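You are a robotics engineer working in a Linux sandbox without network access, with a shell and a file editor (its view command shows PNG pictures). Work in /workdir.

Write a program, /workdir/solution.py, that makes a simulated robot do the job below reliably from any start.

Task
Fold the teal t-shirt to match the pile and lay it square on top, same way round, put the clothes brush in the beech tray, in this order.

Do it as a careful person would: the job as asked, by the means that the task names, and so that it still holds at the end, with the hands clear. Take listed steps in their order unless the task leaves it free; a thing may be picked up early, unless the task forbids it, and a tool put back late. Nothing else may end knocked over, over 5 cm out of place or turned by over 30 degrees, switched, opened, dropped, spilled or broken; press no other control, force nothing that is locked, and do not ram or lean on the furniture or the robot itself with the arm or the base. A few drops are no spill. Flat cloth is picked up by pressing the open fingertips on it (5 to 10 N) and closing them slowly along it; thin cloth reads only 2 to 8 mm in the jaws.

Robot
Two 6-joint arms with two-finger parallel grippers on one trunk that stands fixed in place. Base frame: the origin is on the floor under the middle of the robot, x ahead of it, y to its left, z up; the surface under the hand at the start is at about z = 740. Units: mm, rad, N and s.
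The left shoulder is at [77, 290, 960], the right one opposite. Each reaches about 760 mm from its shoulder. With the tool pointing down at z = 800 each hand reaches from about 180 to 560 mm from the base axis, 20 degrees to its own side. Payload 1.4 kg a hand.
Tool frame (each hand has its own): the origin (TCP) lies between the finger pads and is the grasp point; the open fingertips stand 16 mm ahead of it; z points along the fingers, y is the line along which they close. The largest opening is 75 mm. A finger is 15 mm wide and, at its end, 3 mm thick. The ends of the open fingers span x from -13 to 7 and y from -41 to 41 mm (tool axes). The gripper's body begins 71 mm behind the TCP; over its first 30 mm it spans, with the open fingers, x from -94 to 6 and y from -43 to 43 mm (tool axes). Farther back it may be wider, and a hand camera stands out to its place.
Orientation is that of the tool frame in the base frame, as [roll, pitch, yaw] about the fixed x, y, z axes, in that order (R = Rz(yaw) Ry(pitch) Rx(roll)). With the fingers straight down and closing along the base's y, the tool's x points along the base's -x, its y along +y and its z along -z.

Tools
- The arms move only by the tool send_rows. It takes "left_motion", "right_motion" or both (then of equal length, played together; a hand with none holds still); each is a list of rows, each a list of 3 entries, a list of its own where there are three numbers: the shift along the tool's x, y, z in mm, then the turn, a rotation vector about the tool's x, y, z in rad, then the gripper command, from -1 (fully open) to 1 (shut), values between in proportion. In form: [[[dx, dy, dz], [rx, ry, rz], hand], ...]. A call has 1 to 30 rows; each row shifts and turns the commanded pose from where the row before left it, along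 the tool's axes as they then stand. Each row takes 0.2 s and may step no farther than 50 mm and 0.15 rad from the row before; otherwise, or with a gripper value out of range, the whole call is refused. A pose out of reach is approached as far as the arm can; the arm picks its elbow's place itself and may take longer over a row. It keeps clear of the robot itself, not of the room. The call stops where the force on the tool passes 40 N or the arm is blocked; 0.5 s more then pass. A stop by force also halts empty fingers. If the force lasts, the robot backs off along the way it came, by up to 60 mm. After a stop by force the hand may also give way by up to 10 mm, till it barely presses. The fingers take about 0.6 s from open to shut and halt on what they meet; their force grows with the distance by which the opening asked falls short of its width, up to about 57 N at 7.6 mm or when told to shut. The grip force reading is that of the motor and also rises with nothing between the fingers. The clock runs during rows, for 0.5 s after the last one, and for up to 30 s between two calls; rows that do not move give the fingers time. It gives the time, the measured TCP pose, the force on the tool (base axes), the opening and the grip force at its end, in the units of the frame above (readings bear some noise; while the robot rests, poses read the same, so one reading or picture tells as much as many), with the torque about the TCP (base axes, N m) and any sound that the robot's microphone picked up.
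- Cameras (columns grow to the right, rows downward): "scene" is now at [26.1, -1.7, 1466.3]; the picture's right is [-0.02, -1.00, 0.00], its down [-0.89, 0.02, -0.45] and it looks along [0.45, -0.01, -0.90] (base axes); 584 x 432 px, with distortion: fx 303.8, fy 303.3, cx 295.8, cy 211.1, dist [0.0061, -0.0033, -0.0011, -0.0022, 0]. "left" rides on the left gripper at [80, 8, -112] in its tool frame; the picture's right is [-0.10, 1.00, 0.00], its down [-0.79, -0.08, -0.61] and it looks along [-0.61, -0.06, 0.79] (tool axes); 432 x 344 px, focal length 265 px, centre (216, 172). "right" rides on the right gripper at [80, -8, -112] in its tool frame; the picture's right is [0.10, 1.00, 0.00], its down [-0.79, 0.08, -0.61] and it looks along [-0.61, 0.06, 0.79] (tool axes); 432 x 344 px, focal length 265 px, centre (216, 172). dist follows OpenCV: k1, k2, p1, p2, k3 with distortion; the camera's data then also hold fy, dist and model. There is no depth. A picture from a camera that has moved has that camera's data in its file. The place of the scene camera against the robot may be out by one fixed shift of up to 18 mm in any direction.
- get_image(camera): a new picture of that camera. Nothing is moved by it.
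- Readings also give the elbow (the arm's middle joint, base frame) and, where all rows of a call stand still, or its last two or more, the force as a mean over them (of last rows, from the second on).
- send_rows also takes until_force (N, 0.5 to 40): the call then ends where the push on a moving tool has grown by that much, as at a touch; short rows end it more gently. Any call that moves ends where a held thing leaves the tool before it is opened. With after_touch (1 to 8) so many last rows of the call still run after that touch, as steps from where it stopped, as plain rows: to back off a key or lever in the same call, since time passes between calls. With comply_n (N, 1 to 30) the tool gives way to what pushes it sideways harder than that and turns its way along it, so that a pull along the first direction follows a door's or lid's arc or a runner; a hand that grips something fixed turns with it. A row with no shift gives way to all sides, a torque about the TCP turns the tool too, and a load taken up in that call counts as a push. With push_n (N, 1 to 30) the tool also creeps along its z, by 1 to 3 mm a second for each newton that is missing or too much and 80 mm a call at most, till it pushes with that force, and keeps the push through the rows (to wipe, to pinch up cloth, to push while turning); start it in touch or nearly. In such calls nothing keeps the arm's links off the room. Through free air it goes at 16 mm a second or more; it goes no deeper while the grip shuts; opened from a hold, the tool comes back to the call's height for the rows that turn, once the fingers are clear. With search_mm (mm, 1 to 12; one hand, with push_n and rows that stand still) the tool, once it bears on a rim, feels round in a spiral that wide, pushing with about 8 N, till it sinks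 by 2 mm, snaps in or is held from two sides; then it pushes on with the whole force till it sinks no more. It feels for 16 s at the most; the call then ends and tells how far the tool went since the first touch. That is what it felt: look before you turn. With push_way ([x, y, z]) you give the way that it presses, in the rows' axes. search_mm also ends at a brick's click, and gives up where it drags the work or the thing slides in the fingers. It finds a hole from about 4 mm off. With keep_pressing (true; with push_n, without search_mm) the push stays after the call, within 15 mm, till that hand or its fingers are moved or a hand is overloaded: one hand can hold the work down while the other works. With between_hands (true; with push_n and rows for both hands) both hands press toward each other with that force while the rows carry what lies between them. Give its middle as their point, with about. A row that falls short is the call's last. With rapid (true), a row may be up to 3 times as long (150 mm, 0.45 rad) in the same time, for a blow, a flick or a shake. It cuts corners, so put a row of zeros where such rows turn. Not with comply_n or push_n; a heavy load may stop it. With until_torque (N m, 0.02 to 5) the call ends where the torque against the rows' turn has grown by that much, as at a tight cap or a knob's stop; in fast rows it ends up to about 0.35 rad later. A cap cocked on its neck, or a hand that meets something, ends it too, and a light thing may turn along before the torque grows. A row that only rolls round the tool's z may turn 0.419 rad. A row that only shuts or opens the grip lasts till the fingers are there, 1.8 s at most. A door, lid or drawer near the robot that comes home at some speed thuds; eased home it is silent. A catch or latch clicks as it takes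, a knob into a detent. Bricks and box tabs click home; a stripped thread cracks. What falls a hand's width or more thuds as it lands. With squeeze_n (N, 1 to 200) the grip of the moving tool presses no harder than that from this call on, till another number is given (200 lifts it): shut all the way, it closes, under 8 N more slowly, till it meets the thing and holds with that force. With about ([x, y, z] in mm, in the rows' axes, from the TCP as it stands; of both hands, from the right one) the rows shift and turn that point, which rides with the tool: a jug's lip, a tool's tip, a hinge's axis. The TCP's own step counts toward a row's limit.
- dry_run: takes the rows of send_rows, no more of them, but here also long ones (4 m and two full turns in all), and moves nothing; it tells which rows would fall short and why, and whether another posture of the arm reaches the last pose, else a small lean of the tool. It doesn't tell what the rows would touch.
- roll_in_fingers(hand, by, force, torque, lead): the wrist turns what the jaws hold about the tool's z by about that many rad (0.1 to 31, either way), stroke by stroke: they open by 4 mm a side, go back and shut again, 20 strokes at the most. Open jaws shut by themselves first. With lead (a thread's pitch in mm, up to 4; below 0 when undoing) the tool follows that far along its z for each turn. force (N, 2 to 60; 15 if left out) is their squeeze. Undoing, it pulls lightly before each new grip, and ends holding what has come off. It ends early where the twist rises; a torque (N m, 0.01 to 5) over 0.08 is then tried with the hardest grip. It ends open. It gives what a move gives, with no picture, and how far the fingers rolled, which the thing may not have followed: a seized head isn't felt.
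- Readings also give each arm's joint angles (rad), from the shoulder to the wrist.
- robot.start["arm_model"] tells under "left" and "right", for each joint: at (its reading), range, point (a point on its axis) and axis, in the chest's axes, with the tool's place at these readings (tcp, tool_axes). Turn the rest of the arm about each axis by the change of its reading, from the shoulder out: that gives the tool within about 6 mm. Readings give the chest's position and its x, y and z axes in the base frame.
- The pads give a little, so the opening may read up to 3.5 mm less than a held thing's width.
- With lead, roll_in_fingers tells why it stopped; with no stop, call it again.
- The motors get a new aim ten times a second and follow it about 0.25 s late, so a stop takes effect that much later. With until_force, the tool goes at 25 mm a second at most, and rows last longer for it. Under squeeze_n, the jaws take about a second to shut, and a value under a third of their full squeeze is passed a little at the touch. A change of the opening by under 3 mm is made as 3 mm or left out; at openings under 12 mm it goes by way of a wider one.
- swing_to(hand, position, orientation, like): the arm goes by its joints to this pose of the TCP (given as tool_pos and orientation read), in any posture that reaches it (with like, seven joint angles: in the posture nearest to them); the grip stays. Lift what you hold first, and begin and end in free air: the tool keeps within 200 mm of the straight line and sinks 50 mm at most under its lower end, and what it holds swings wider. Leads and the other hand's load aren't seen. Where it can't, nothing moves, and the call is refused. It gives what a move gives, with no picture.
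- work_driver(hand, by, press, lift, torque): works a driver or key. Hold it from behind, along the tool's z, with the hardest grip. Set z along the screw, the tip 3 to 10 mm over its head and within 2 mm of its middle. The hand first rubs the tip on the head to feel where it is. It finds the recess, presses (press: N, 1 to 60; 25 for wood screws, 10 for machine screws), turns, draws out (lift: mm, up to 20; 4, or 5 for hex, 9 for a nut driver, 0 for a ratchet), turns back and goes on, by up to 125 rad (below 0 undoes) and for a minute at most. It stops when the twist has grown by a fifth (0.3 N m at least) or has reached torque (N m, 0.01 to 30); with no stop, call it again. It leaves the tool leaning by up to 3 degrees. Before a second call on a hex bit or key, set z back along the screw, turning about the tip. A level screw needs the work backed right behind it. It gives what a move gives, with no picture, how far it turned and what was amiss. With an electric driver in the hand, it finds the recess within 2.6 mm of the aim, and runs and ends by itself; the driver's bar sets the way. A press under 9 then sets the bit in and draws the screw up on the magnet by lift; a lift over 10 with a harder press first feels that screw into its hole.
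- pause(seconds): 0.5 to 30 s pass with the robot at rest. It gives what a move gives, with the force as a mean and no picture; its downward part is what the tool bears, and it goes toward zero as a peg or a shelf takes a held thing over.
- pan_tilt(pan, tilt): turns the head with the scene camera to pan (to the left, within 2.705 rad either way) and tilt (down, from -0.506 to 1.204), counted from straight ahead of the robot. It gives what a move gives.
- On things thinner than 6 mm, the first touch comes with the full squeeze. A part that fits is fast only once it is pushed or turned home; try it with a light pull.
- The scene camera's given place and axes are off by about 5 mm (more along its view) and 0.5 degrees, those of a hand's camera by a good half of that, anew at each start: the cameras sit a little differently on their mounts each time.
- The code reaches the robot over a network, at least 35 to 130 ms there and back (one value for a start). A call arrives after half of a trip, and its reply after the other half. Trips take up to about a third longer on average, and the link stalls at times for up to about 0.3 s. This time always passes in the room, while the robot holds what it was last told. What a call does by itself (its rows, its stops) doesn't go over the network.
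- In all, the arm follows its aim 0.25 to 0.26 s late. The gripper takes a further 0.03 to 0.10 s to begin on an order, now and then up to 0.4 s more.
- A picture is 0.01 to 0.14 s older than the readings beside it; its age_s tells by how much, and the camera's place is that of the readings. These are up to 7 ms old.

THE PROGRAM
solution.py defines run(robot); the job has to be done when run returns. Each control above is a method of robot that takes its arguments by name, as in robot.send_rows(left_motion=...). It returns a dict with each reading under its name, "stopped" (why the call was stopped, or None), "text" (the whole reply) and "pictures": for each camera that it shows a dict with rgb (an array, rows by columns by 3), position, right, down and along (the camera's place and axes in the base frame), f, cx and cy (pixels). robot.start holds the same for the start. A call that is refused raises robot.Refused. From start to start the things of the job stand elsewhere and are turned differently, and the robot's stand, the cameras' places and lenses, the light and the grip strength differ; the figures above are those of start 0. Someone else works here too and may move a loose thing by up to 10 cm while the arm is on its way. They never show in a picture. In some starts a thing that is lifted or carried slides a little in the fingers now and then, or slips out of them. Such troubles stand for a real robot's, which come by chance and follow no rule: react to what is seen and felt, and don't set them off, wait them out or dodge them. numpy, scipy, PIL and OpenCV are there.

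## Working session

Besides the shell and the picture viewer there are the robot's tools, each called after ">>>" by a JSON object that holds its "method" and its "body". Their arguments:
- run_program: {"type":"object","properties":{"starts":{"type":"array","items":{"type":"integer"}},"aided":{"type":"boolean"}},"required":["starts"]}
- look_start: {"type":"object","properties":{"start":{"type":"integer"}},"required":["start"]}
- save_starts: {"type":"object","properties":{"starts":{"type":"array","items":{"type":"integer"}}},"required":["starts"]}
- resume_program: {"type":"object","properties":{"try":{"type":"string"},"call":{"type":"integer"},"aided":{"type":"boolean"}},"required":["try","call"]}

Start 0 reads:
time_s: 0.0
left_tool_pos: [307.9, 125.6, 987.5]
left_orientation: [-3.135, -0.002, 3.136]
left_ft_force: [-0.3, -0.1, -0.2]
left_torque: [-0.03, 0.0, -0.02]
left_opening: 75.1
left_grasp_force: 0.1
left_joint angles: [0.536, 0.258, 0.0, 1.503, 1.379, 1.564, 0.531]
left_elbow: [135.1, 255.1, 1214.9]
right_tool_pos: [259.3, -88.2, 1005.8]
right_orientation: [-3.139, 0.007, -3.14]
right_ft_force: [-0.3, 0.0, -0.3]
right_torque: [0.01, -0.01, -0.01]
right_opening: 75.1
right_grasp_force: 0.1
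right_joint angles: [0.719, 0.195, 0.0, 1.506, 1.436, 1.576, 0.719]
right_elbow: [113.1, -253.0, 1219.1]
chest position: [-0.1, -0.1, 959.9]
chest axes: [[1.0, -0.0004, 0.0], [0.0004, 1.0, 0.0], [0.0, 0.0, 1.0]]
head pan, tilt: [-0.023, 1.108]
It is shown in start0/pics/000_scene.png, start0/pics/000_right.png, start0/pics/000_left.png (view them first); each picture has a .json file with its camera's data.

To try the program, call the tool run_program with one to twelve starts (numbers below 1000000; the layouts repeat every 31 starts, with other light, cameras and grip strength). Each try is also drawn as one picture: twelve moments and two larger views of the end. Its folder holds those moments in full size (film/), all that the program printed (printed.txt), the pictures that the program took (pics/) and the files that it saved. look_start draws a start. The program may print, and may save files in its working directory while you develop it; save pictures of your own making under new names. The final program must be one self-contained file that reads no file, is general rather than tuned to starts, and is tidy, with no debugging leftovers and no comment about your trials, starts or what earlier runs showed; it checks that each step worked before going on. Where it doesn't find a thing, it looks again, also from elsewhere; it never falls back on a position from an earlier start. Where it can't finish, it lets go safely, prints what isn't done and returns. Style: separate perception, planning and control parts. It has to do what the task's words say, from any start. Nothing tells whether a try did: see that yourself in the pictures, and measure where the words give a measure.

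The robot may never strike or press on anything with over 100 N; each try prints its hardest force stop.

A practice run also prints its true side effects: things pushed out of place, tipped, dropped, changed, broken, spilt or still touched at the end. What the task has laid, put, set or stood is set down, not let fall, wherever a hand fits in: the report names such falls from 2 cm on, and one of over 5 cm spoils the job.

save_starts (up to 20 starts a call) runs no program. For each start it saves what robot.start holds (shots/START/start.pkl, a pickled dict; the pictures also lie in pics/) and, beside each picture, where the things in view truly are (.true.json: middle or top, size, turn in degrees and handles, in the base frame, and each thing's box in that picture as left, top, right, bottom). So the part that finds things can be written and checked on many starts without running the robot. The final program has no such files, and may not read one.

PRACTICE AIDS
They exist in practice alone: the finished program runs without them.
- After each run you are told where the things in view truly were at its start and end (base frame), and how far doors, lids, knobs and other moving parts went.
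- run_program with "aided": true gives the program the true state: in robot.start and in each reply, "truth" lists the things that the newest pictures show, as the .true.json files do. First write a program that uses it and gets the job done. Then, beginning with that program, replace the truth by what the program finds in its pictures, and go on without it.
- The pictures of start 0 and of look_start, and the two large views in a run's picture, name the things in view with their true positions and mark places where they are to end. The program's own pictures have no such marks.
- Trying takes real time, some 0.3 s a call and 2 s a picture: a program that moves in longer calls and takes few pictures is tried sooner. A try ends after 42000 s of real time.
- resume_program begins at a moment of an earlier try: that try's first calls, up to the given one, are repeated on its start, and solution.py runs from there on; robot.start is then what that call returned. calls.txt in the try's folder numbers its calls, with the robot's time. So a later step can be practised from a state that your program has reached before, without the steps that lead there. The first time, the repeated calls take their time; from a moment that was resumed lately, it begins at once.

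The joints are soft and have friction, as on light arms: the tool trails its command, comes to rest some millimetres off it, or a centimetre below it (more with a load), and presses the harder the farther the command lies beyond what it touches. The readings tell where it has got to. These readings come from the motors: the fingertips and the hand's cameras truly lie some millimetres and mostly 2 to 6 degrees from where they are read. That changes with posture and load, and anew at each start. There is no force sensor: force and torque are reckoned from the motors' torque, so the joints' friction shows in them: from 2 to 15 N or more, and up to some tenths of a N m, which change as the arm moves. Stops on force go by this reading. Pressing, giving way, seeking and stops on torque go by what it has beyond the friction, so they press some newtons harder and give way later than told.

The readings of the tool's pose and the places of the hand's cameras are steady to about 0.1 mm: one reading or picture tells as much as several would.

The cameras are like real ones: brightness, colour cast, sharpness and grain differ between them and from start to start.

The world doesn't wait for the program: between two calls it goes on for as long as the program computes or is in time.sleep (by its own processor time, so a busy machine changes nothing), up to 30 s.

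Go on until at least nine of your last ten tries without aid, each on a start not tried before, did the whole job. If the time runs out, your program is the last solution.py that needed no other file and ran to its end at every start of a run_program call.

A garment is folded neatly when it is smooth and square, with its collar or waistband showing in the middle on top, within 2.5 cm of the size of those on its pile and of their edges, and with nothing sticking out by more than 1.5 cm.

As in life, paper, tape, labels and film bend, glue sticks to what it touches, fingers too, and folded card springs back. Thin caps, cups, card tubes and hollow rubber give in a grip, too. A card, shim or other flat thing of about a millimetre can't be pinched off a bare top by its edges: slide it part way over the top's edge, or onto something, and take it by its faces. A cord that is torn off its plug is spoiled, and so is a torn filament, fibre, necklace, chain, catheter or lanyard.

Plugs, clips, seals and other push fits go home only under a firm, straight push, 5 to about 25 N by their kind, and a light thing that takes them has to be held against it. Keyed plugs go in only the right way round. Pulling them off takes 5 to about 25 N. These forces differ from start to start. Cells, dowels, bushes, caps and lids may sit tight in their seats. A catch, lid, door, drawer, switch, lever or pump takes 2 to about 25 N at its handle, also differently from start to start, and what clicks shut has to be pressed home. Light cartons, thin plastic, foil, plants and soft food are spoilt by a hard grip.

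```bash
cd /workdir && ls -laR . | head -50 && cat start0/pics/*.json; nproc; free -g; python3 -c "import cv2,scipy,numpy,sys;print(cv2.__version__,scipy.__version__,numpy.__version__,sys.version)"
```

```text
.:
total 16
drwxr-xr-x  4 agent agent 4096 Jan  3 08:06 .
drwxr-xr-x 22 root  root  4096 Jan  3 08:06 ..
drwxr-xr-x  2 agent agent 4096 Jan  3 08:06 pics
drwxr-xr-x  3 agent agent 4096 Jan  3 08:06 start0

./pics:
total 8
drwxr-xr-x 2 agent agent 4096 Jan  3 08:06 .
drwxr-xr-x 4 agent agent 4096 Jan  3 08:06 ..

./start0:
total 12
drwxr-xr-x 3 agent agent 4096 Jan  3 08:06 .
drwxr-xr-x 4 agent agent 4096 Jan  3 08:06 ..
drwxr-xr-x 2 agent agent 4096 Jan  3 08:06 pics

./start0/pics:
total 680
drwxr-xr-x 2 agent agent   4096 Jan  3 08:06 .
drwxr-xr-x 3 agent agent   4096 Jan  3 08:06 ..
-rw-r--r-- 1 agent agent    198 Jan  1  1970 000_left.json
-rw-r--r-- 1 agent agent 194842 Jan  1  1970 000_left.png
-rw-r--r-- 1 agent agent    196 Jan  1  1970 000_right.json
-rw-r--r-- 1 agent agent 187423 Jan  1  1970 000_right.png
-rw-r--r-- 1 agent agent    275 Jan  1  1970 000_scene.json
-rw-r--r-- 1 agent agent 289764 Jan  1  1970 000_scene.png
{"position": [228.0, 133.9, 1098.3], "right": [0.1012, 0.9948, -0.0053], "down": [0.7877, -0.0768, 0.6112], "along": [0.6076, -0.0661, -0.7914], "f": 264.6, "cx": 216.0, "cy": 172.0, "age_s": 0.046}{"position": [179.1, -95.3, 1116.4], "right": [-0.0997, 0.995, -0.0013], "down": [0.7828, 0.0792, 0.6173], "along": [0.6143, 0.0605, -0.7867], "f": 264.6, "cx": 216.0, "cy": 172.0, "age_s": 0.046}{"position": [26.1, -1.7, 1466.3], "right": [-0.0238, -0.9997, 0.0], "down": [-0.8949, 0.0213, -0.4457], "along": [0.4456, -0.0106, -0.8952], "f": 303.8, "cx": 295.8, "cy": 211.1, "fy": 303.3, "dist": [0.0061, -0.0033, -0.0011, -0.0022, 0], "model":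 "radial", "age_s": 0.035}2
               total        used        free      shared  buff/cache   available
Mem:               3           0           3           0           0           3
Swap:              0           0           0
4.12.0 1.16.1 2.3.5 3.13.15 (main, Aug  5 2026, 12:25:43) [GCC 15.3.0]
```

View /workdir/start0/pics/000_scene.png

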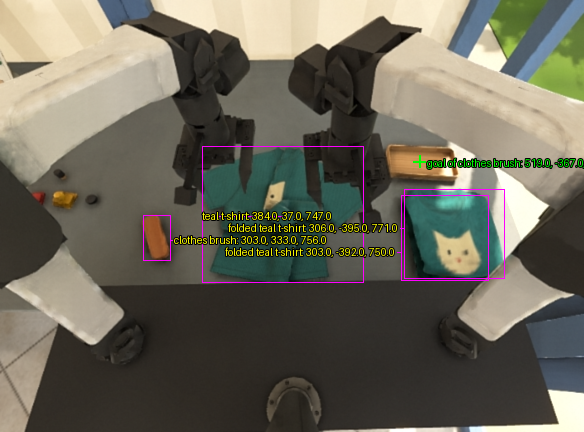

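View /workdir/start0/pics/000_right.png

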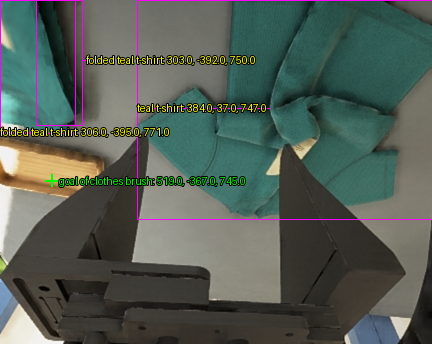

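View /workdir/start0/pics/000_left.png

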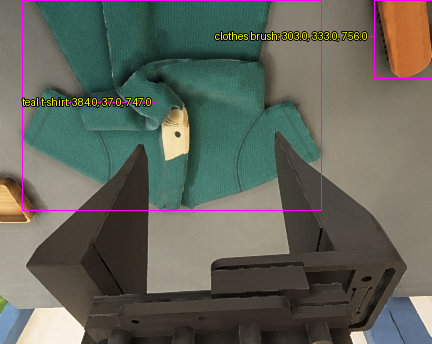

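>>> {"method": "save_starts", "body": {"starts": [0,1,2,3,4,5,6,7,8,9,10,11,12,13,14,15,16,17,18,19]}}

```text
shots/0: start.pkl, pics/000_scene.true.json, pics/000_right.true.json, pics/000_left.true.json
shots/1: start.pkl, pics/000_scene.true.json, pics/000_right.true.json, pics/000_left.true.json
shots/2: start.pkl, pics/000_scene.true.json, pics/000_right.true.json, pics/000_left.true.json
shots/3: start.pkl, pics/000_scene.true.json, pics/000_right.true.json, pics/000_left.true.json
shots/4: start.pkl, pics/000_scene.true.json, pics/000_right.true.json, pics/000_left.true.json
shots/5: start.pkl, pics/000_scene.true.json, pics/000_right.true.json, pics/000_left.true.json
shots/6: start.pkl, pics/000_scene.true.json, pics/000_right.true.json, pics/000_left.true.json
shots/7: start.pkl, pics/000_scene.true.json, pics/000_right.true.json, pics/000_left.true.json
shots/8: start.pkl, pics/000_scene.true.json, pics/000_right.true.json, pics/000_left.true.json
shots/9: start.pkl, pics/000_scene.true.json, pics/000_right.true.json, pics/000_left.true.json
shots/10: start.pkl, pics/000_scene.true.json, pics/000_right.true.json, pics/000_left.true.json
shots/11: start.pkl, pics/000_scene.true.json, pics/000_right.true.json, pics/000_left.true.json
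shots/12: start.pkl, pics/000_scene.true.json, pics/000_right.true.json, pics/000_left.true.json
shots/13: start.pkl, pics/000_scene.true.json, pics/000_right.true.json, pics/000_left.true.json
shots/14: start.pkl, pics/000_scene.true.json, pics/000_right.true.json, pics/000_left.true.json
shots/15: start.pkl, pics/000_scene.true.json, pics/000_right.true.json, pics/000_left.true.json
shots/16: start.pkl, pics/000_scene.true.json, pics/000_right.true.json, pics/000_left.true.json
shots/17: start.pkl, pics/000_scene.true.json, pics/000_right.true.json, pics/000_left.true.json
shots/18: start.pkl, pics/000_scene.true.json, pics/000_right.true.json, pics/000_left.true.json
shots/19: start.pkl, pics/000_scene.true.json, pics/000_right.true.json, pics/000_left.true.json
```

>>> {"method": "look_start", "body": {"start": 1}}

```text
time_s: 0.0
left_tool_pos: [310.0, 119.3, 958.7]
left_orientation: [-3.134, -0.002, 3.138]
left_ft_force: [-0.8, 0.0, -0.4]
left_torque: [0.0, 0.0, -0.02]
left_opening: 75.1
left_grasp_force: 0.1
left_joint angles: [0.546, 0.279, 0.0, 1.59, 1.271, 1.564, 0.543]
left_elbow: [139.0, 252.0, 1214.0]
right_tool_pos: [347.0, -183.1, 958.1]
right_orientation: [3.138, -0.012, 3.14]
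right_ft_force: [-0.6, -0.6, -0.5]
right_torque: [-0.02, 0.0, -0.01]
right_opening: 75.1
right_grasp_force: 0.1
right_joint angles: [0.335, 0.314, 0.0, 1.55, 1.288, 1.564, 0.337]
right_elbow: [155.8, -267.0, 1210.8]
chest position: [0.1, -0.1, 960.2]
chest axes: [[1.0, -0.0004, 0.0], [0.0004, 1.0, 0.0], [0.0, 0.0, 1.0]]
head pan, tilt: [-0.061, 1.073]
pictures: runs/002_start1/pics/000_scene.png, runs/002_start1/pics/000_right.png, runs/002_start1/pics/000_left.png
```

```bash
cd /workdir && ls shots/0 shots/0/pics; cat shots/0/pics/000_scene.true.json; echo; python3 -c "
import pickle
d=pickle.load(open('shots/0/start.pkl','rb'))
for k,v in d.items():
    if k=='pictures':
        for c in v: print(c,{a:(b if a!='rgb' else b.shape) for a,b in v[c].items()})
    else: print(k,v)
"
mkdir -p tools v
cat > tools/mont.py <<'E'
import sys,cv2,numpy as np
def mont(ims,cols,labels=None):
    h=max(i.shape[0] for i in ims);w=max(i.shape[1] for i in ims)
    rows=(len(ims)+cols-1)//cols
    o=np.zeros((rows*h,cols*w,3),np.uint8)
    for k,i in enumerate(ims):
        r,c=divmod(k,cols);o[r*h:r*h+i.shape[0],c*w:c*w+i.shape[1]]=i
        if labels: cv2.putText(o,str(labels[k]),(c*w+4,r*h+18),0,0.6,(0,0,255),2)
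    return o
if __name__=='__main__':
    out=sys.argv[1];cols=int(sys.argv[2]);s=float(sys.argv[3])
    ims=[cv2.resize(cv2.imread(f),None,fx=s,fy=s,interpolation=cv2.INTER_AREA if s<1 else cv2.INTER_CUBIC) for f in sys.argv[4:]]
    cv2.imwrite(out,mont(ims,cols,[f.split('/')[-1][:-4] if 'shots' not in f else f.split('/')[1] for f in sys.argv[4:]]))
E
python3 tools/mont.py v/a.png 3 1 $(for i in 0 1 2 3 4 5 6 7 8; do echo shots/$i/pics/000_scene.png; done)
python3 tools/mont.py v/b.png 3 1 $(for i in 9 10 11 12 13 14 15 16 17 18 19; do echo shots/$i/pics/000_scene.png; done)

```

```text
shots/0:
pics
start.pkl

shots/0/pics:
000_left.json
000_left.png
000_left.true.json
000_right.json
000_right.png
000_right.true.json
000_scene.json
000_scene.png
000_scene.true.json
{"time_s": 0.0, "things": [{"name": "teal t-shirt", "centre": [384.0, 37.0, 747.0], "corners": [[406.0, -206.0, 743.0], [586.0, -24.0, 744.0], [487.0, 270.0, 743.0], [220.0, 198.0, 742.0]], "top_z": 787.0, "own_corners": [[220.0, 198.0, 742.0], [202.0, -86.0, 742.0], [418.0, -202.0, 743.0], [496.0, 262.0, 743.0]], "lies_open": 0.67, "neck": [573.0, 9.0, 746.0], "box": [202, 146, 363, 282]}, {"name": "clothes brush", "centre": [303.0, 333.0, 756.0], "size": [40.0, 120.0, 32.0], "yaw": 114.0, "tilt": 0, "foot_top_z": [740.0, 772.0], "box": [143, 215, 170, 260]}, {"name": "tee tray", "top": [519.0, -367.0, 745.0], "size": [180.0, 90.0], "yaw": -95.0}, {"name": "folded teal t-shirt", "centre": [306.0, -395.0, 771.0], "size": [215.0, 244.0, 21.0], "yaw": -91.0, "tilt": 0, "foot_top_z": [761.0, 781.0], "box": [404, 189, 504, 278]}, {"name": "folded teal t-shirt", "centre": [303.0, -392.0, 750.0], "size": [215.0, 244.0, 21.0], "yaw": -93.0, "tilt": 0, "foot_top_z": [738.0, 762.0], "box": [401, 195, 488, 280]}]}
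stopped None
text time_s: 0.0
left_tool_pos: [307.9, 125.6, 987.5]
left_orientation: [-3.135, -0.002, 3.136]
left_ft_force: [-0.3, -0.1, -0.2]
left_torque: [-0.03, 0.0, -0.02]
left_opening: 75.1
left_grasp_force: 0.1
left_joint angles: [0.536, 0.258, 0.0, 1.503, 1.379, 1.564, 0.531]
left_elbow: [135.1, 255.1, 1214.9]
right_tool_pos: [259.3, -88.2, 1005.8]
right_orientation: [-3.139, 0.007, -3.14]
right_ft_force: [-0.3, 0.0, -0.3]
right_torque: [0.01, -0.01, -0.01]
right_opening: 75.1
right_grasp_force: 0.1
right_joint angles: [0.719, 0.195, 0.0, 1.506, 1.436, 1.576, 0.719]
right_elbow: [113.1, -253.0, 1219.1]
chest position: [-0.1, -0.1, 959.9]
chest axes: [[1.0, -0.0004, 0.0], [0.0004, 1.0, 0.0], [0.0, 0.0, 1.0]]
head pan, tilt: [-0.023, 1.108]
time_s 0.0
left_tool_pos [307.9, 125.6, 987.5]
left_orientation [-3.135, -0.002, 3.136]
left_ft_force [-0.3, -0.1, -0.2]
left_torque [-0.03, 0.0, -0.02]
left_opening 75.1
left_grasp_force 0.1
left_joint angles [0.536, 0.258, 0.0, 1.503, 1.379, 1.564, 0.531]
left_elbow [135.1, 255.1, 1214.9]
right_tool_pos [259.3, -88.2, 1005.8]
right_orientation [-3.139, 0.007, -3.14]
right_ft_force [-0.3, 0.0, -0.3]
right_torque [0.01, -0.01, -0.01]
right_opening 75.1
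right_grasp_force 0.1
right_joint angles [0.719, 0.195, 0.0, 1.506, 1.436, 1.576, 0.719]
right_elbow [113.1, -253.0, 1219.1]
chest position [-0.1, -0.1, 959.9]
chest axes [[1.0, -0.0004, 0.0], [0.0004, 1.0, 0.0], [0.0, 0.0, 1.0]]
head pan, tilt [-0.023, 1.108]
scene {'position': array([  26.1,   -1.7, 1466.3]), 'right': array([-0.0238, -0.9997,  0.    ]), 'down': array([-0.8949,  0.0213, -0.4457]), 'along': array([ 0.4456, -0.0106, -0.8952]), 'f': 303.8, 'cx': 295.8, 'cy': 211.1, 'fy': 303.3, 'dist': array([ 0.0061, -0.0033, -0.0011, -0.0022,  0.    ]), 'model': 'radial', 'age_s': 0.035, 'rgb': (432, 584, 3)}
right {'position': array([ 179.1,  -95.3, 1116.4]), 'right': array([-0.0997,  0.995 , -0.0013]), 'down': array([0.7828, 0.0792, 0.6173]), 'along': array([ 0.6143,  0.0605, -0.7867]), 'f': 264.6, 'cx': 216.0, 'cy': 172.0, 'age_s': 0.046, 'rgb': (344, 432, 3)}
left {'position': array([ 228. ,  133.9, 1098.3]), 'right': array([ 0.1012,  0.9948, -0.0053]), 'down': array([ 0.7877, -0.0768,  0.6112]), 'along': array([ 0.6076, -0.0661, -0.7914]), 'f': 264.6, 'cx': 216.0, 'cy': 172.0, 'age_s': 0.046, 'rgb': (344, 432, 3)}
arm_model {'left': {'at': [0.53564, 0.25866, 0.0, 1.50255, 1.37829, 1.56434, 0.53093], 'range': [[-2.58309, 3.01942], [-1.53589, 2.05949], [0.0, 0.0], [0.03491, 3.05433], [-1.53589, 1.53589], [0.03491, 3.10669], [-2.05949, 2.05949]], 'point': [[60.0, 300.0, -40.9], [77.2, 289.8, 0.0], [77.2, 289.8, 0.0], [135.3, 255.3, 255.2], [351.9, 126.7, 267.7], [386.0, 106.5, 193.8], [352.0, 126.5, 158.4]], 'axis': [[0.0, 0.0, -1.0], [0.5103, 0.86, 0.0], [0.0, 0.0, 0.0], [0.5103, 0.86, 0.0], [0.5103, 0.86, 0.0], [0.86, -0.5103, 0.002], [0.0016, 0.0066, 1.0]], 'slides': [False, False, False, False, False, False, False], 'tcp': [307.8, 125.8, 27.5], 'tool_axes': [[-1.0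, 0.0047, 0.0015], [0.0046, 1.0, -0.0066], [-0.0016, -0.0066, -1.0]]}, 'right': {'at': [0.71977, 0.1953, 0.0, 1.50622, 1.43606, 1.5769, 0.71838], 'range': [[-2.58309, 3.01942], [-1.53589, 2.05949], [0.0, 0.0], [0.03491, 3.05433], [-1.53589, 1.53589], [0.03491, 3.10669], [-2.05949, 2.05949]], 'point': [[60.0, -300.0, -40.9], [75.0, -286.8, 0.0], [75.0, -286.8, 0.0], [113.5, -253.0, 259.0], [302.1, -87.7, 286.5], [332.0, -61.5, 212.7], [302.6, -87.6, 177.2]], 'axis': [[0.0, 0.0, 1.0], [-0.6592, 0.752, 0.0], [0.0, 0.0, 0.0], [-0.6592, 0.752, 0.0], [-0.6592, 0.752, 0.0], [-0.752, -0.6592, -0.0039], [0.007, -0.002, -1.0]], 'slides': [False, False, False, False, False, False, False], 'tcp': [259.5, -88.0, 45.9], 'tool_axes': [[-1.0, -0.0013, -0.007], [-0.0013, 1.0, -0.002], [0.007, -0.002, -1.0]]}}
```

View /workdir/v/a.png

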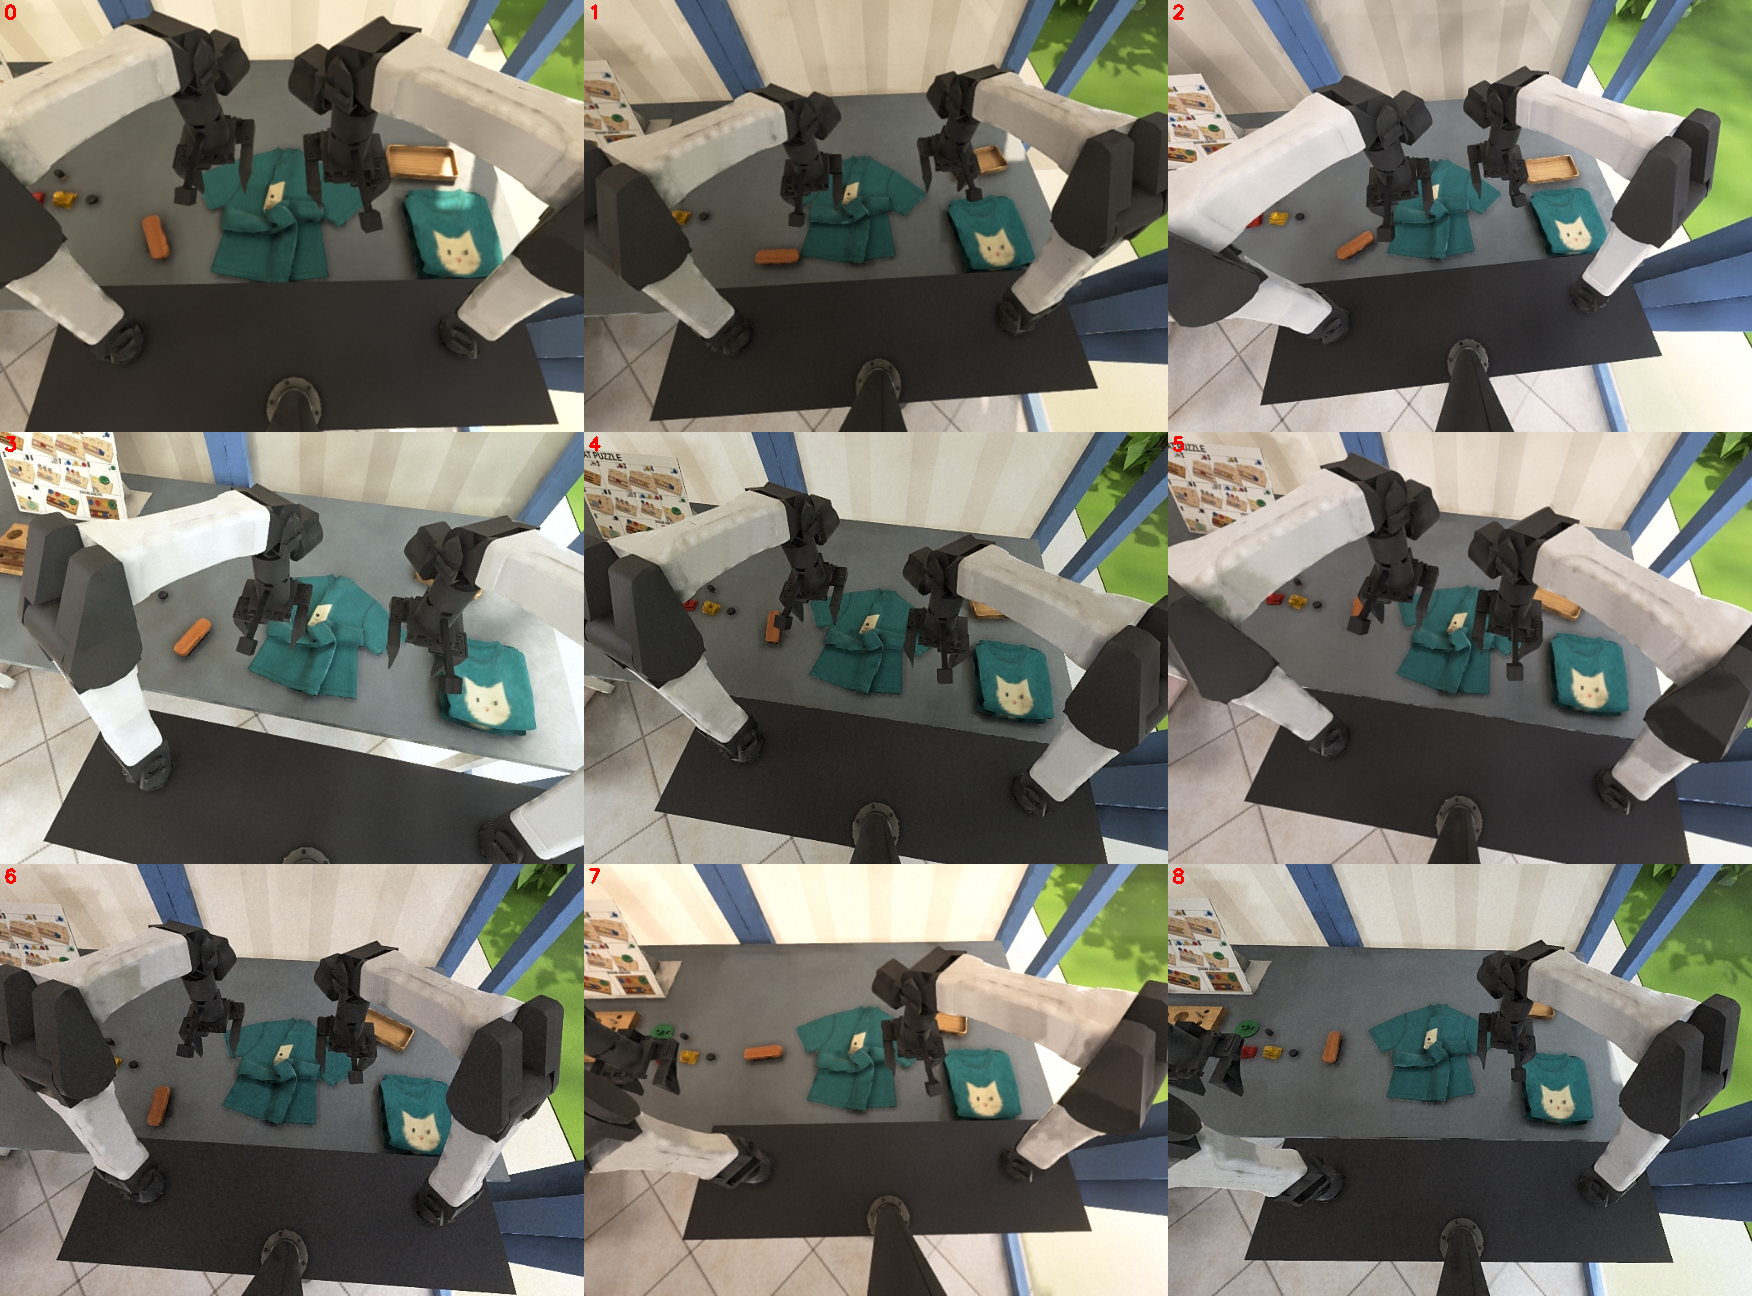

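View /workdir/v/b.png

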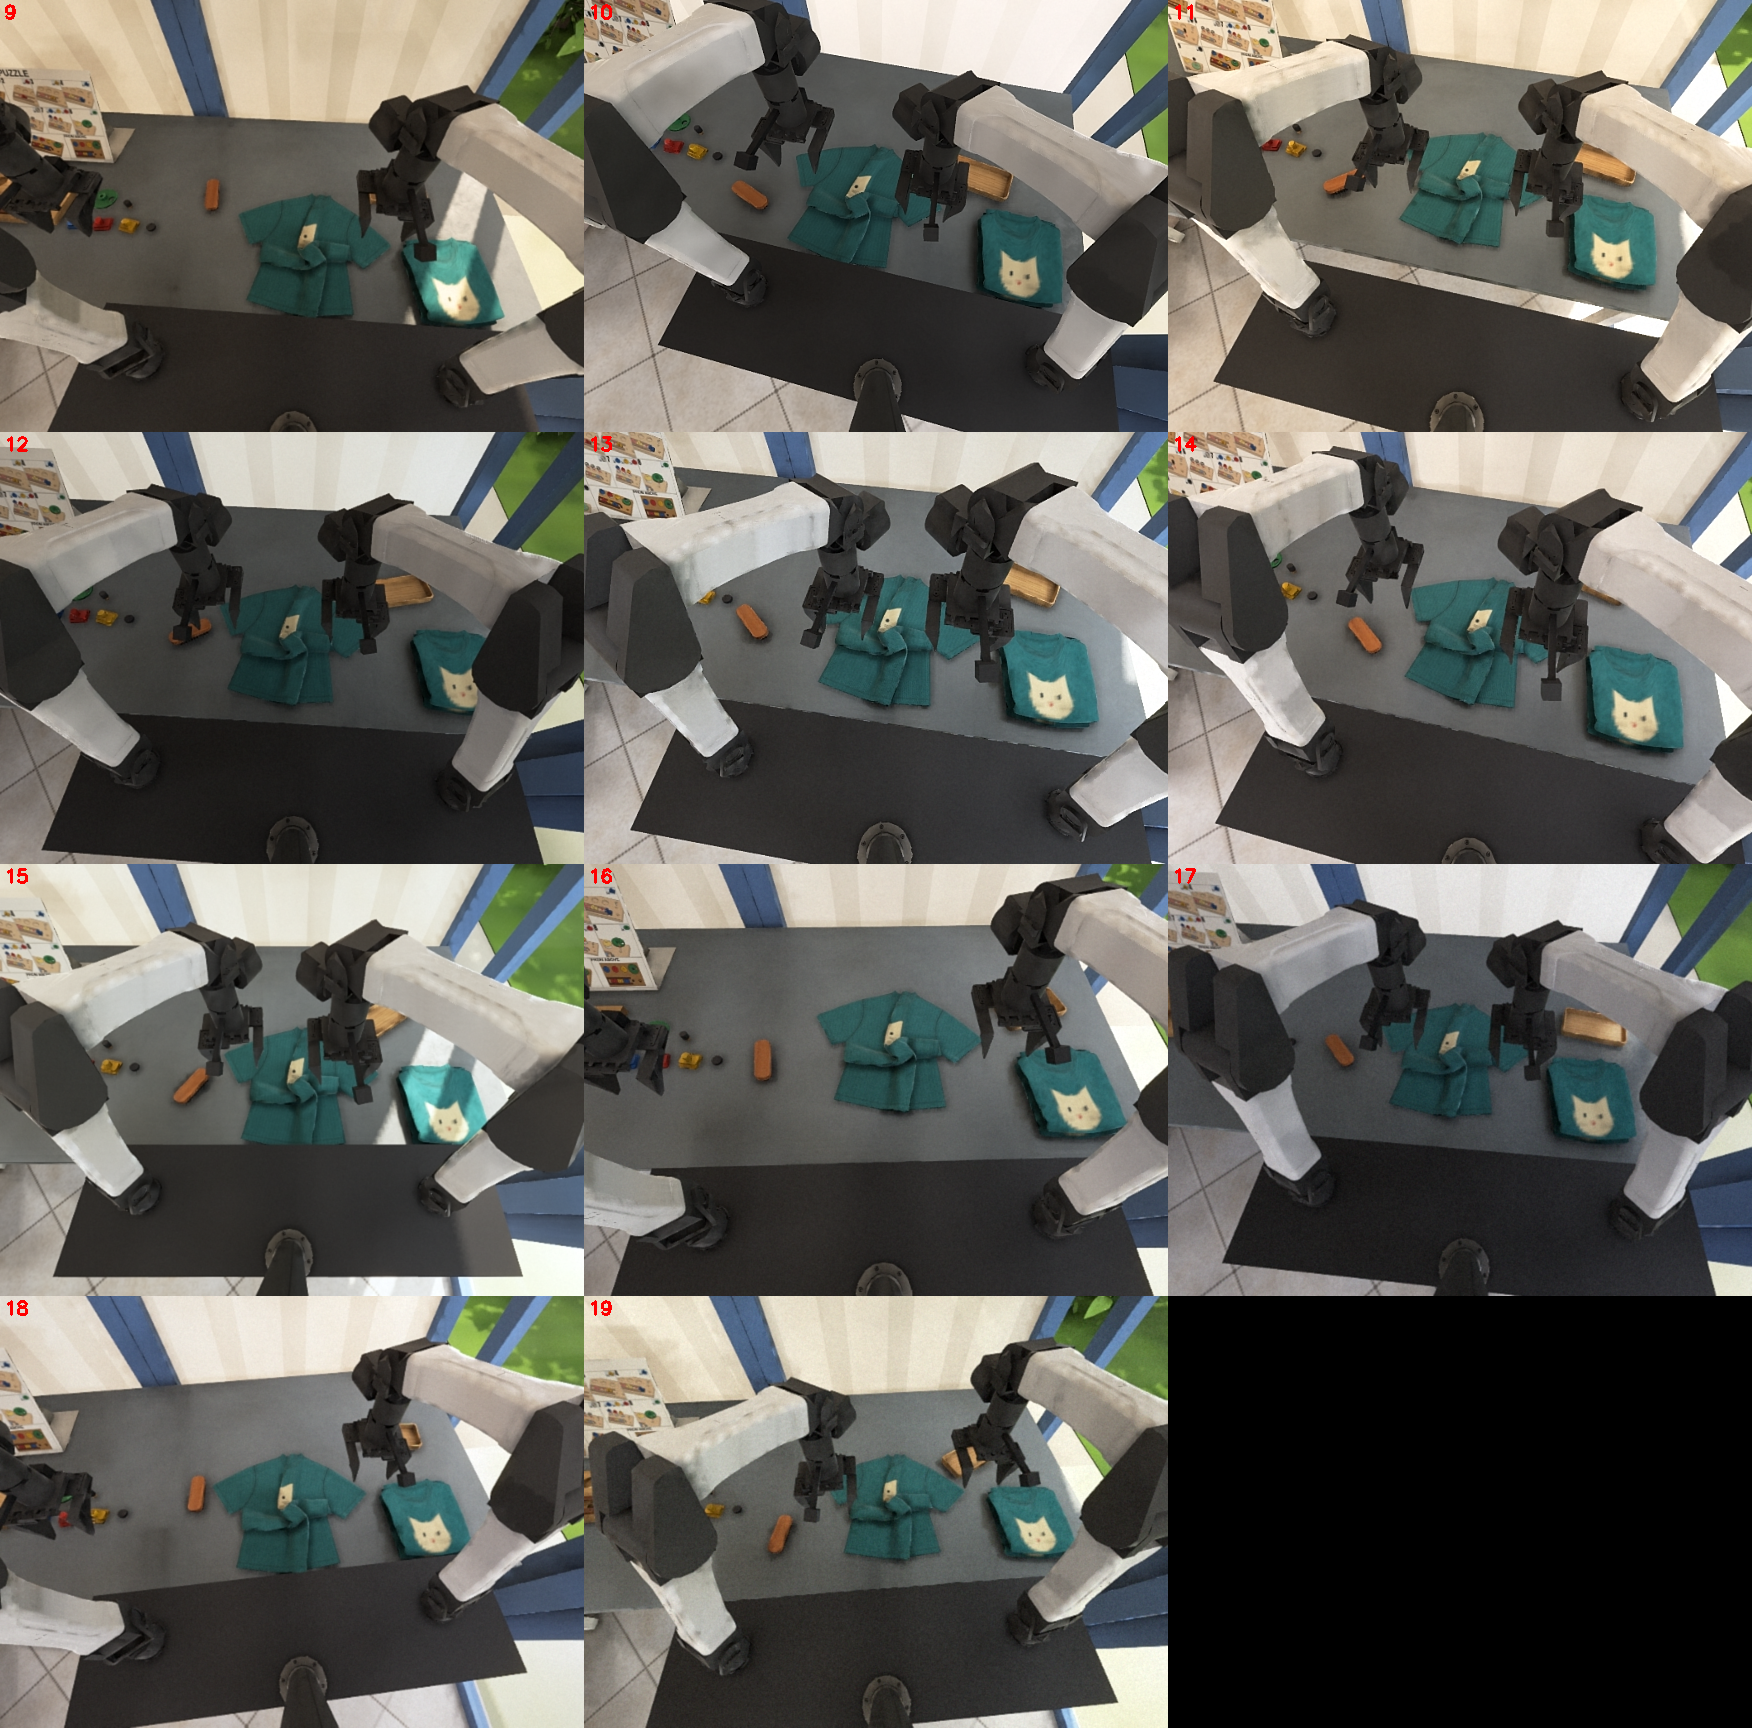

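```bash
cd /workdir && cat > tools/tab.py <<'E'
import json,pickle,glob,numpy as np
for s in range(20):
    T={}
    for c in ['scene','left','right']:
        for t in json.load(open(f'shots/{s}/pics/000_{c}.true.json'))['things']:
            T.setdefault((t['name'],tuple(t.get('centre',t.get('top')))),t)
    d=pickle.load(open(f'shots/{s}/start.pkl','rb'))
    print(s,'L',d['left_tool_pos'],np.round(d['left_orientation'],1),'R',d['right_tool_pos'],'cam',d['pictures']['scene']['position'],d['pictures']['scene']['f'],d['head pan, tilt'],d['chest position'])
    o=''
    for (n,c),t in T.items():
        if n=='teal t-shirt': print('   shirt',[int(x) for x in c],[[int(x) for x in p[:2]] for p in t['own_corners']],t['neck'],t['lies_open'])
        else: o+=f" {n[:9]} {[int(x) for x in c]} {t['yaw']}"
    print('  ',o)
E
python3 tools/tab.py; python3 -c "
import cv2
a=cv2.imread('shots/16/pics/000_scene.png')[100:300,150:570]
cv2.imwrite('v/a.png',cv2.resize(a,None,fx=3,fy=3,interpolation=cv2.INTER_CUBIC))"; pip list 2>/dev/null; which gcc g++ cc
```

```text
0 L [307.9, 125.6, 987.5] [-3.1 -0.   3.1] R [259.3, -88.2, 1005.8] cam [  26.1   -1.7 1466.3] 303.8 [-0.023, 1.108] [-0.1, -0.1, 959.9]
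   shirt [384, 37, 747] [[220, 198], [202, -86], [418, -202], [496, 262]] [573.0, 9.0, 746.0] 0.67
    clothes b [303, 333, 756] 114.0 tee tray [519, -367, 745] -95.0 folded te [306, -395, 771] -91.0 folded te [303, -392, 750] -93.0
1 L [310.0, 119.3, 958.7] [-3.1 -0.   3.1] R [347.0, -183.1, 958.1] cam [  29.    -4.6 1468.9] 257.4 [-0.061, 1.073] [0.1, -0.1, 960.2]
   shirt [438, 56, 747] [[274, 217], [256, -67], [472, -183], [550, 281]] [627.0, 27.0, 746.0] 0.67
    clothes b [266, 273, 756] -1.0 tee tray [575, -381, 745] -78.0 folded te [311, -351, 771] -85.0 folded te [312, -344, 750] -88.0 beech tra [575, -381, 752] -78.0
2 L [251.3, 102.9, 1016.0] [-3.1 -0.   3.1] R [311.0, -113.2, 980.8] cam [  27.2   -6.8 1467.5] 230.5 [-0.093, 1.093] [0.1, 0.1, 960.0]
   shirt [422, 66, 747] [[260, 229], [238, -55], [453, -174], [537, 290]] [611.0, 35.0, 746.0] 0.67
    clothes b [289, 319, 756] -147.0 tee tray [524, -376, 745] -88.0 folded te [313, -376, 771] -87.0 folded te [311, -371, 750] -90.0 beech tra [524, -376, 752] -88.0
3 L [307.6, 131.2, 958.2] [3.1 0.  3.1] R [308.5, -128.5, 958.4] cam [  29.6   15.  1470.6] 306.9 [0.195, 1.052] [0.1, -0.1, 959.9]
   shirt [497, 57, 747] [[337, 222], [312, -61], [525, -183], [614, 280]] [686.0, 24.0, 746.0] 0.67
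    clothes b [392, 383, 756] 70.0 tee tray [750, -297, 745] -105.0 folded te [411, -357, 771] -89.0 folded te [408, -353, 750] -91.0
4 L [339.0, 200.3, 978.4] [ 3.1 -0.   3.1] R [267.3, -58.7, 958.7] cam [  29.2   11.1 1469.6] 254.8 [0.147, 1.065] [-0.2, -0.1, 959.9]
   shirt [450, 96, 747] [[286, 257], [268, -27], [484, -143], [562, 321]] [639.0, 68.0, 746.0] 0.67
    clothes b [423, 406, 756] -74.0 folded te [359, -341, 771] -90.0 folded te [356, -338, 750] -92.0
5 L [285.1, 171.7, 1028.7] [-3.1  0.   3.1] R [268.4, -40.1, 997.8] cam [  25.5   11.6 1466.7] 254.8 [0.161, 1.105] [0.1, -0.0, 960.1]
   shirt [434, 87, 747] [[270, 249], [252, -36], [468, -152], [546, 312]] [623.0, 59.0, 746.0] 0.67
    clothes b [455, 420, 756] 103.0 tee tray [617, -215, 745] -110.0 folded te [361, -311, 771] -89.0 folded te [358, -307, 750] -91.0
6 L [348.6, 185.0, 958.6] [-3.1  0.   3.1] R [319.3, -95.0, 958.7] cam [  30.     5.  1469.7] 259.3 [0.066, 1.063] [-0.1, 0.0, 960.1]
   shirt [453, 49, 747] [[303, 223], [261, -59], [467, -193], [583, 264]] [639.0, 5.0, 746.0] 0.67
    clothes b [281, 395, 756] 95.0 tee tray [619, -286, 745] -120.0 folded te [310, -354, 771] -92.0 folded te [307, -353, 750] -95.0 wheel kno [420, 530, 749] -90.0 beech tra [619, -286, 752] -120.0
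7 L [225.8, 505.3, 956.1] [ 3.1  0.  -3.1] R [264.4, -65.7, 957.9] cam [  21.8   -1.5 1463. ] 238.5 [-0.023, 1.155] [-0.1, 0.1, 959.9]
   shirt [425, 80, 747] [[264, 245], [239, -38], [454, -159], [541, 303]] [614.0, 46.0, 746.0] 0.66
    clothes b [424, 396, 756] 6.0 tee tray [550, -203, 745] -100.0 wheel kno [420, 580, 749] -90.0 folded te [307, -304, 771] -89.0 folded te [304, -301, 750] -92.0 yellow sl [422, 652, 757] -102.0 red slide [422, 735, 757] -82.0 stop peg [495, 680, 755] -90.0 beech tra [550, -203, 752] -100.0 blue slid [422, 818, 757] -85.0
8 L [230.9, 501.3, 995.8] [ 3.1 -0.  -3.1] R [320.8, -87.9, 958.3] cam [2.570e+01 5.000e-01 1.466e+03] 239.2 [0.007, 1.112] [-0.1, -0.1, 960.0]
   shirt [499, 105, 747] [[317, 245], [334, -39], [563, -128], [582, 343]] [691.0, 101.0, 746.0] 0.66
    clothes b [487, 446, 756] -88.0 folded te [357, -292, 771] -91.0 folded te [354, -291, 750] -94.0 wheel kno [470, 580, 749] -90.0 yellow sl [472, 652, 757] -102.0 red slide [472, 735, 757] -82.0 stop peg [545, 680, 755] -90.0
9 L [264.2, 464.1, 1010.2] [ 3.1 -0.  -3.1] R [292.8, -158.7, 1016.1] cam [  36.8    5.9 1476.4] 268.4 [0.072, 0.977] [-0.1, -0.0, 959.9]
   shirt [384, -13, 747] [[220, 148], [202, -136], [418, -252], [496, 212]] [573.0, -41.0, 746.0] 0.67
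    clothes b [549, 315, 756] 99.0 wheel kno [420, 480, 749] -90.0 yellow sl [422, 552, 757] -102.0 folded te [312, -393, 771] -84.0 red slide [422, 635, 757] -82.0 folded te [312, -386, 750] -86.0 stop peg [495, 580, 755] -90.0 blue slid [422, 718, 757] -85.0 treat whe [520, 680, 749] -90.0 beech tra [609, -296, 752] -89.0
10 L [302.4, 252.4, 998.3] [-3.1 -0.   3.1] R [273.3, -15.9, 958.5] cam [  21.8   15.5 1464.3] 271.4 [0.225, 1.138] [-0.1, -0.1, 959.9]
   shirt [380, 161, 747] [[215, 321], [199, 37], [416, -78], [490, 387]] [570.0, 134.0, 746.0] 0.66
    clothes b [310, 463, 756] -21.0 tee tray [531, -172, 745] -100.0 folded te [312, -294, 771] -88.0 folded te [309, -290, 750] -91.0 beech tra [531, -172, 752] -100.0
11 L [328.5, 220.5, 958.2] [ 3.1  0.  -3.1] R [322.7, -80.6, 958.4] cam [  29.    15.7 1470.1] 297.4 [0.206, 1.058] [0.1, 0.0, 960.1]
   shirt [516, 96, 747] [[355, 260], [332, -24], [546, -144], [632, 320]] [705.0, 65.0, 746.0] 0.67
    clothes b [431, 441, 756] -138.0 tee tray [664, -284, 745] -102.0 folded te [411, -302, 771] -91.0 folded te [408, -300, 750] -93.0
12 L [341.1, 192.7, 959.2] [-3.1 -0.   3.1] R [320.2, -88.6, 958.6] cam [  28.4    5.4 1468.4] 279.7 [0.073, 1.08] [0.0, -0.0, 959.8]
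   shirt [434, 37, 747] [[270, 199], [252, -86], [468, -202], [546, 262]] [623.0, 9.0, 746.0] 0.67
    clothes b [429, 329, 756] 33.0 tee tray [625, -296, 745] -76.0 folded te [361, -416, 771] -89.0 folded te [358, -412, 750] -91.0 beech tra [625, -296, 752] -76.0 wheel kno [470, 530, 749] -90.0
13 L [304.8, 132.3, 958.5] [-3.1 -0.   3.1] R [266.4, -72.4, 1013.8] cam [  26.1   10.3 1466.9] 302.2 [0.141, 1.101] [0.1, -0.1, 960.1]
   shirt [429, 52, 747] [[267, 215], [246, -69], [461, -188], [543, 277]] [618.0, 22.0, 746.0] 0.67
    clothes b [400, 425, 756] -41.0 tee tray [651, -310, 745] -110.0 folded te [361, -343, 771] -87.0 folded te [360, -338, 750] -90.0
14 L [366.5, 263.1, 957.2] [ 3.1 -0.  -3.1] R [270.5, -41.6, 1000.4] cam [  27.1   16.9 1468.8] 303.7 [0.227, 1.075] [0.2, -0.1, 959.9]
   shirt [453, 79, 747] [[290, 241], [270, -43], [486, -160], [566, 304]] [642.0, 50.0, 746.0] 0.66
    clothes b [371, 373, 756] -37.0 folded te [361, -311, 771] -89.0 folded te [358, -307, 750] -91.0 wheel kno [470, 580, 749] -90.0
15 L [314.5, 108.3, 959.0] [-3.1  0.   3.1] R [256.5, -90.6, 1000.8] cam [2.6900e+01 1.0000e-01 1.4669e+03] 264.1 [0.002, 1.1] [-0.0, 0.1, 960.0]
   shirt [370, -20, 747] [[203, 137], [190, -147], [409, -259], [478, 207]] [560.0, -45.0, 746.0] 0.66
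    clothes b [351, 287, 756] 56.0 tee tray [617, -312, 745] -53.0 folded te [301, -420, 771] -88.0 folded te [298, -415, 750] -91.0 wheel kno [420, 480, 749] -90.0
16 L [283.4, 431.8, 956.8] [ 3.1  0.  -3.1] R [322.0, -228.1, 997.8] cam [  29.6   -1.8 1469.2] 309.7 [-0.024, 1.068] [-0.1, -0.2, 959.8]
   shirt [509, -53, 747] [[351, 114], [322, -169], [534, -293], [629, 168]] [697.0, -88.0, 746.0] 0.67
    clothes b [460, 302, 756] -80.0 wheel kno [470, 430, 749] -90.0 yellow sl [472, 502, 757] -102.0 red slide [472, 585, 757] -82.0 folded te [357, -476, 771] -87.0 stop peg [545, 530, 755] -90.0 folded te [356, -471, 750] -89.0 blue slid [472, 668, 757] -85.0 treat whe [570, 630, 749] -90.0
17 L [353.5, 176.7, 958.1] [-3.1  0.  -3.1] R [322.7, -77.8, 958.4] cam [  28.3    6.3 1468.4] 284.8 [0.086, 1.08] [0.2, -0.1, 960.0]
   shirt [468, 86, 747] [[298, 241], [291, -44], [511, -152], [571, 316]] [658.0, 65.0, 746.0] 0.67
    clothes b [445, 414, 756] 134.0 tee tray [601, -346, 745] -100.0 folded te [356, -302, 771] -88.0 folded te [353, -297, 750] -91.0 beech tra [601, -346, 752] -100.0
18 L [274.2, 443.3, 955.5] [ 3.1 -0.  -3.1] R [338.1, -202.4, 957.8] cam [  25.8   -8.3 1466.5] 263.7 [-0.115, 1.107] [-0.1, -0.1, 960.1]
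   shirt [384, -13, 747] [[220, 148], [202, -136], [418, -252], [496, 212]] [573.0, -41.0, 746.0] 0.67
    clothes b [454, 258, 756] 87.0 wheel kno [420, 480, 749] -90.0 folded te [305, -397, 771] -89.0 yellow sl [422, 552, 757] -102.0 folded te [302, -393, 750] -92.0 red slide [422, 635, 757] -82.0 stop peg [495, 580, 755] -90.0 blue slid [422, 718, 757] -85.0 beech tra [610, -385, 752] -95.0 treat whe [520, 680, 749] -90.0
19 L [320.2, 89.2, 959.3] [-3.1  0.   3.1] R [350.0, -246.4, 993.4] cam [  31.3   -4.9 1470.9] 255.7 [-0.065, 1.045] [0.1, -0.1, 960.0]
   shirt [464, -69, 747] [[301, 93], [281, -191], [496, -308], [577, 156]] [653.0, -98.0, 746.0] 0.66
    clothes b [366, 276, 756] -103.0 folded te [362, -475, 771] -91.0 folded te [359, -473, 750] -94.0 beech tra [623, -361, 752] -62.0 wheel kno [470, 430, 749] -90.0which: no gcc in (/usr/local/sbin:/usr/local/bin:/usr/sbin:/usr/bin:/sbin:/bin)
which: no g++ in (/usr/local/sbin:/usr/local/bin:/usr/sbin:/usr/bin:/sbin:/bin)
which: no cc in (/usr/local/sbin:/usr/local/bin:/usr/sbin:/usr/bin:/sbin:/bin)
```

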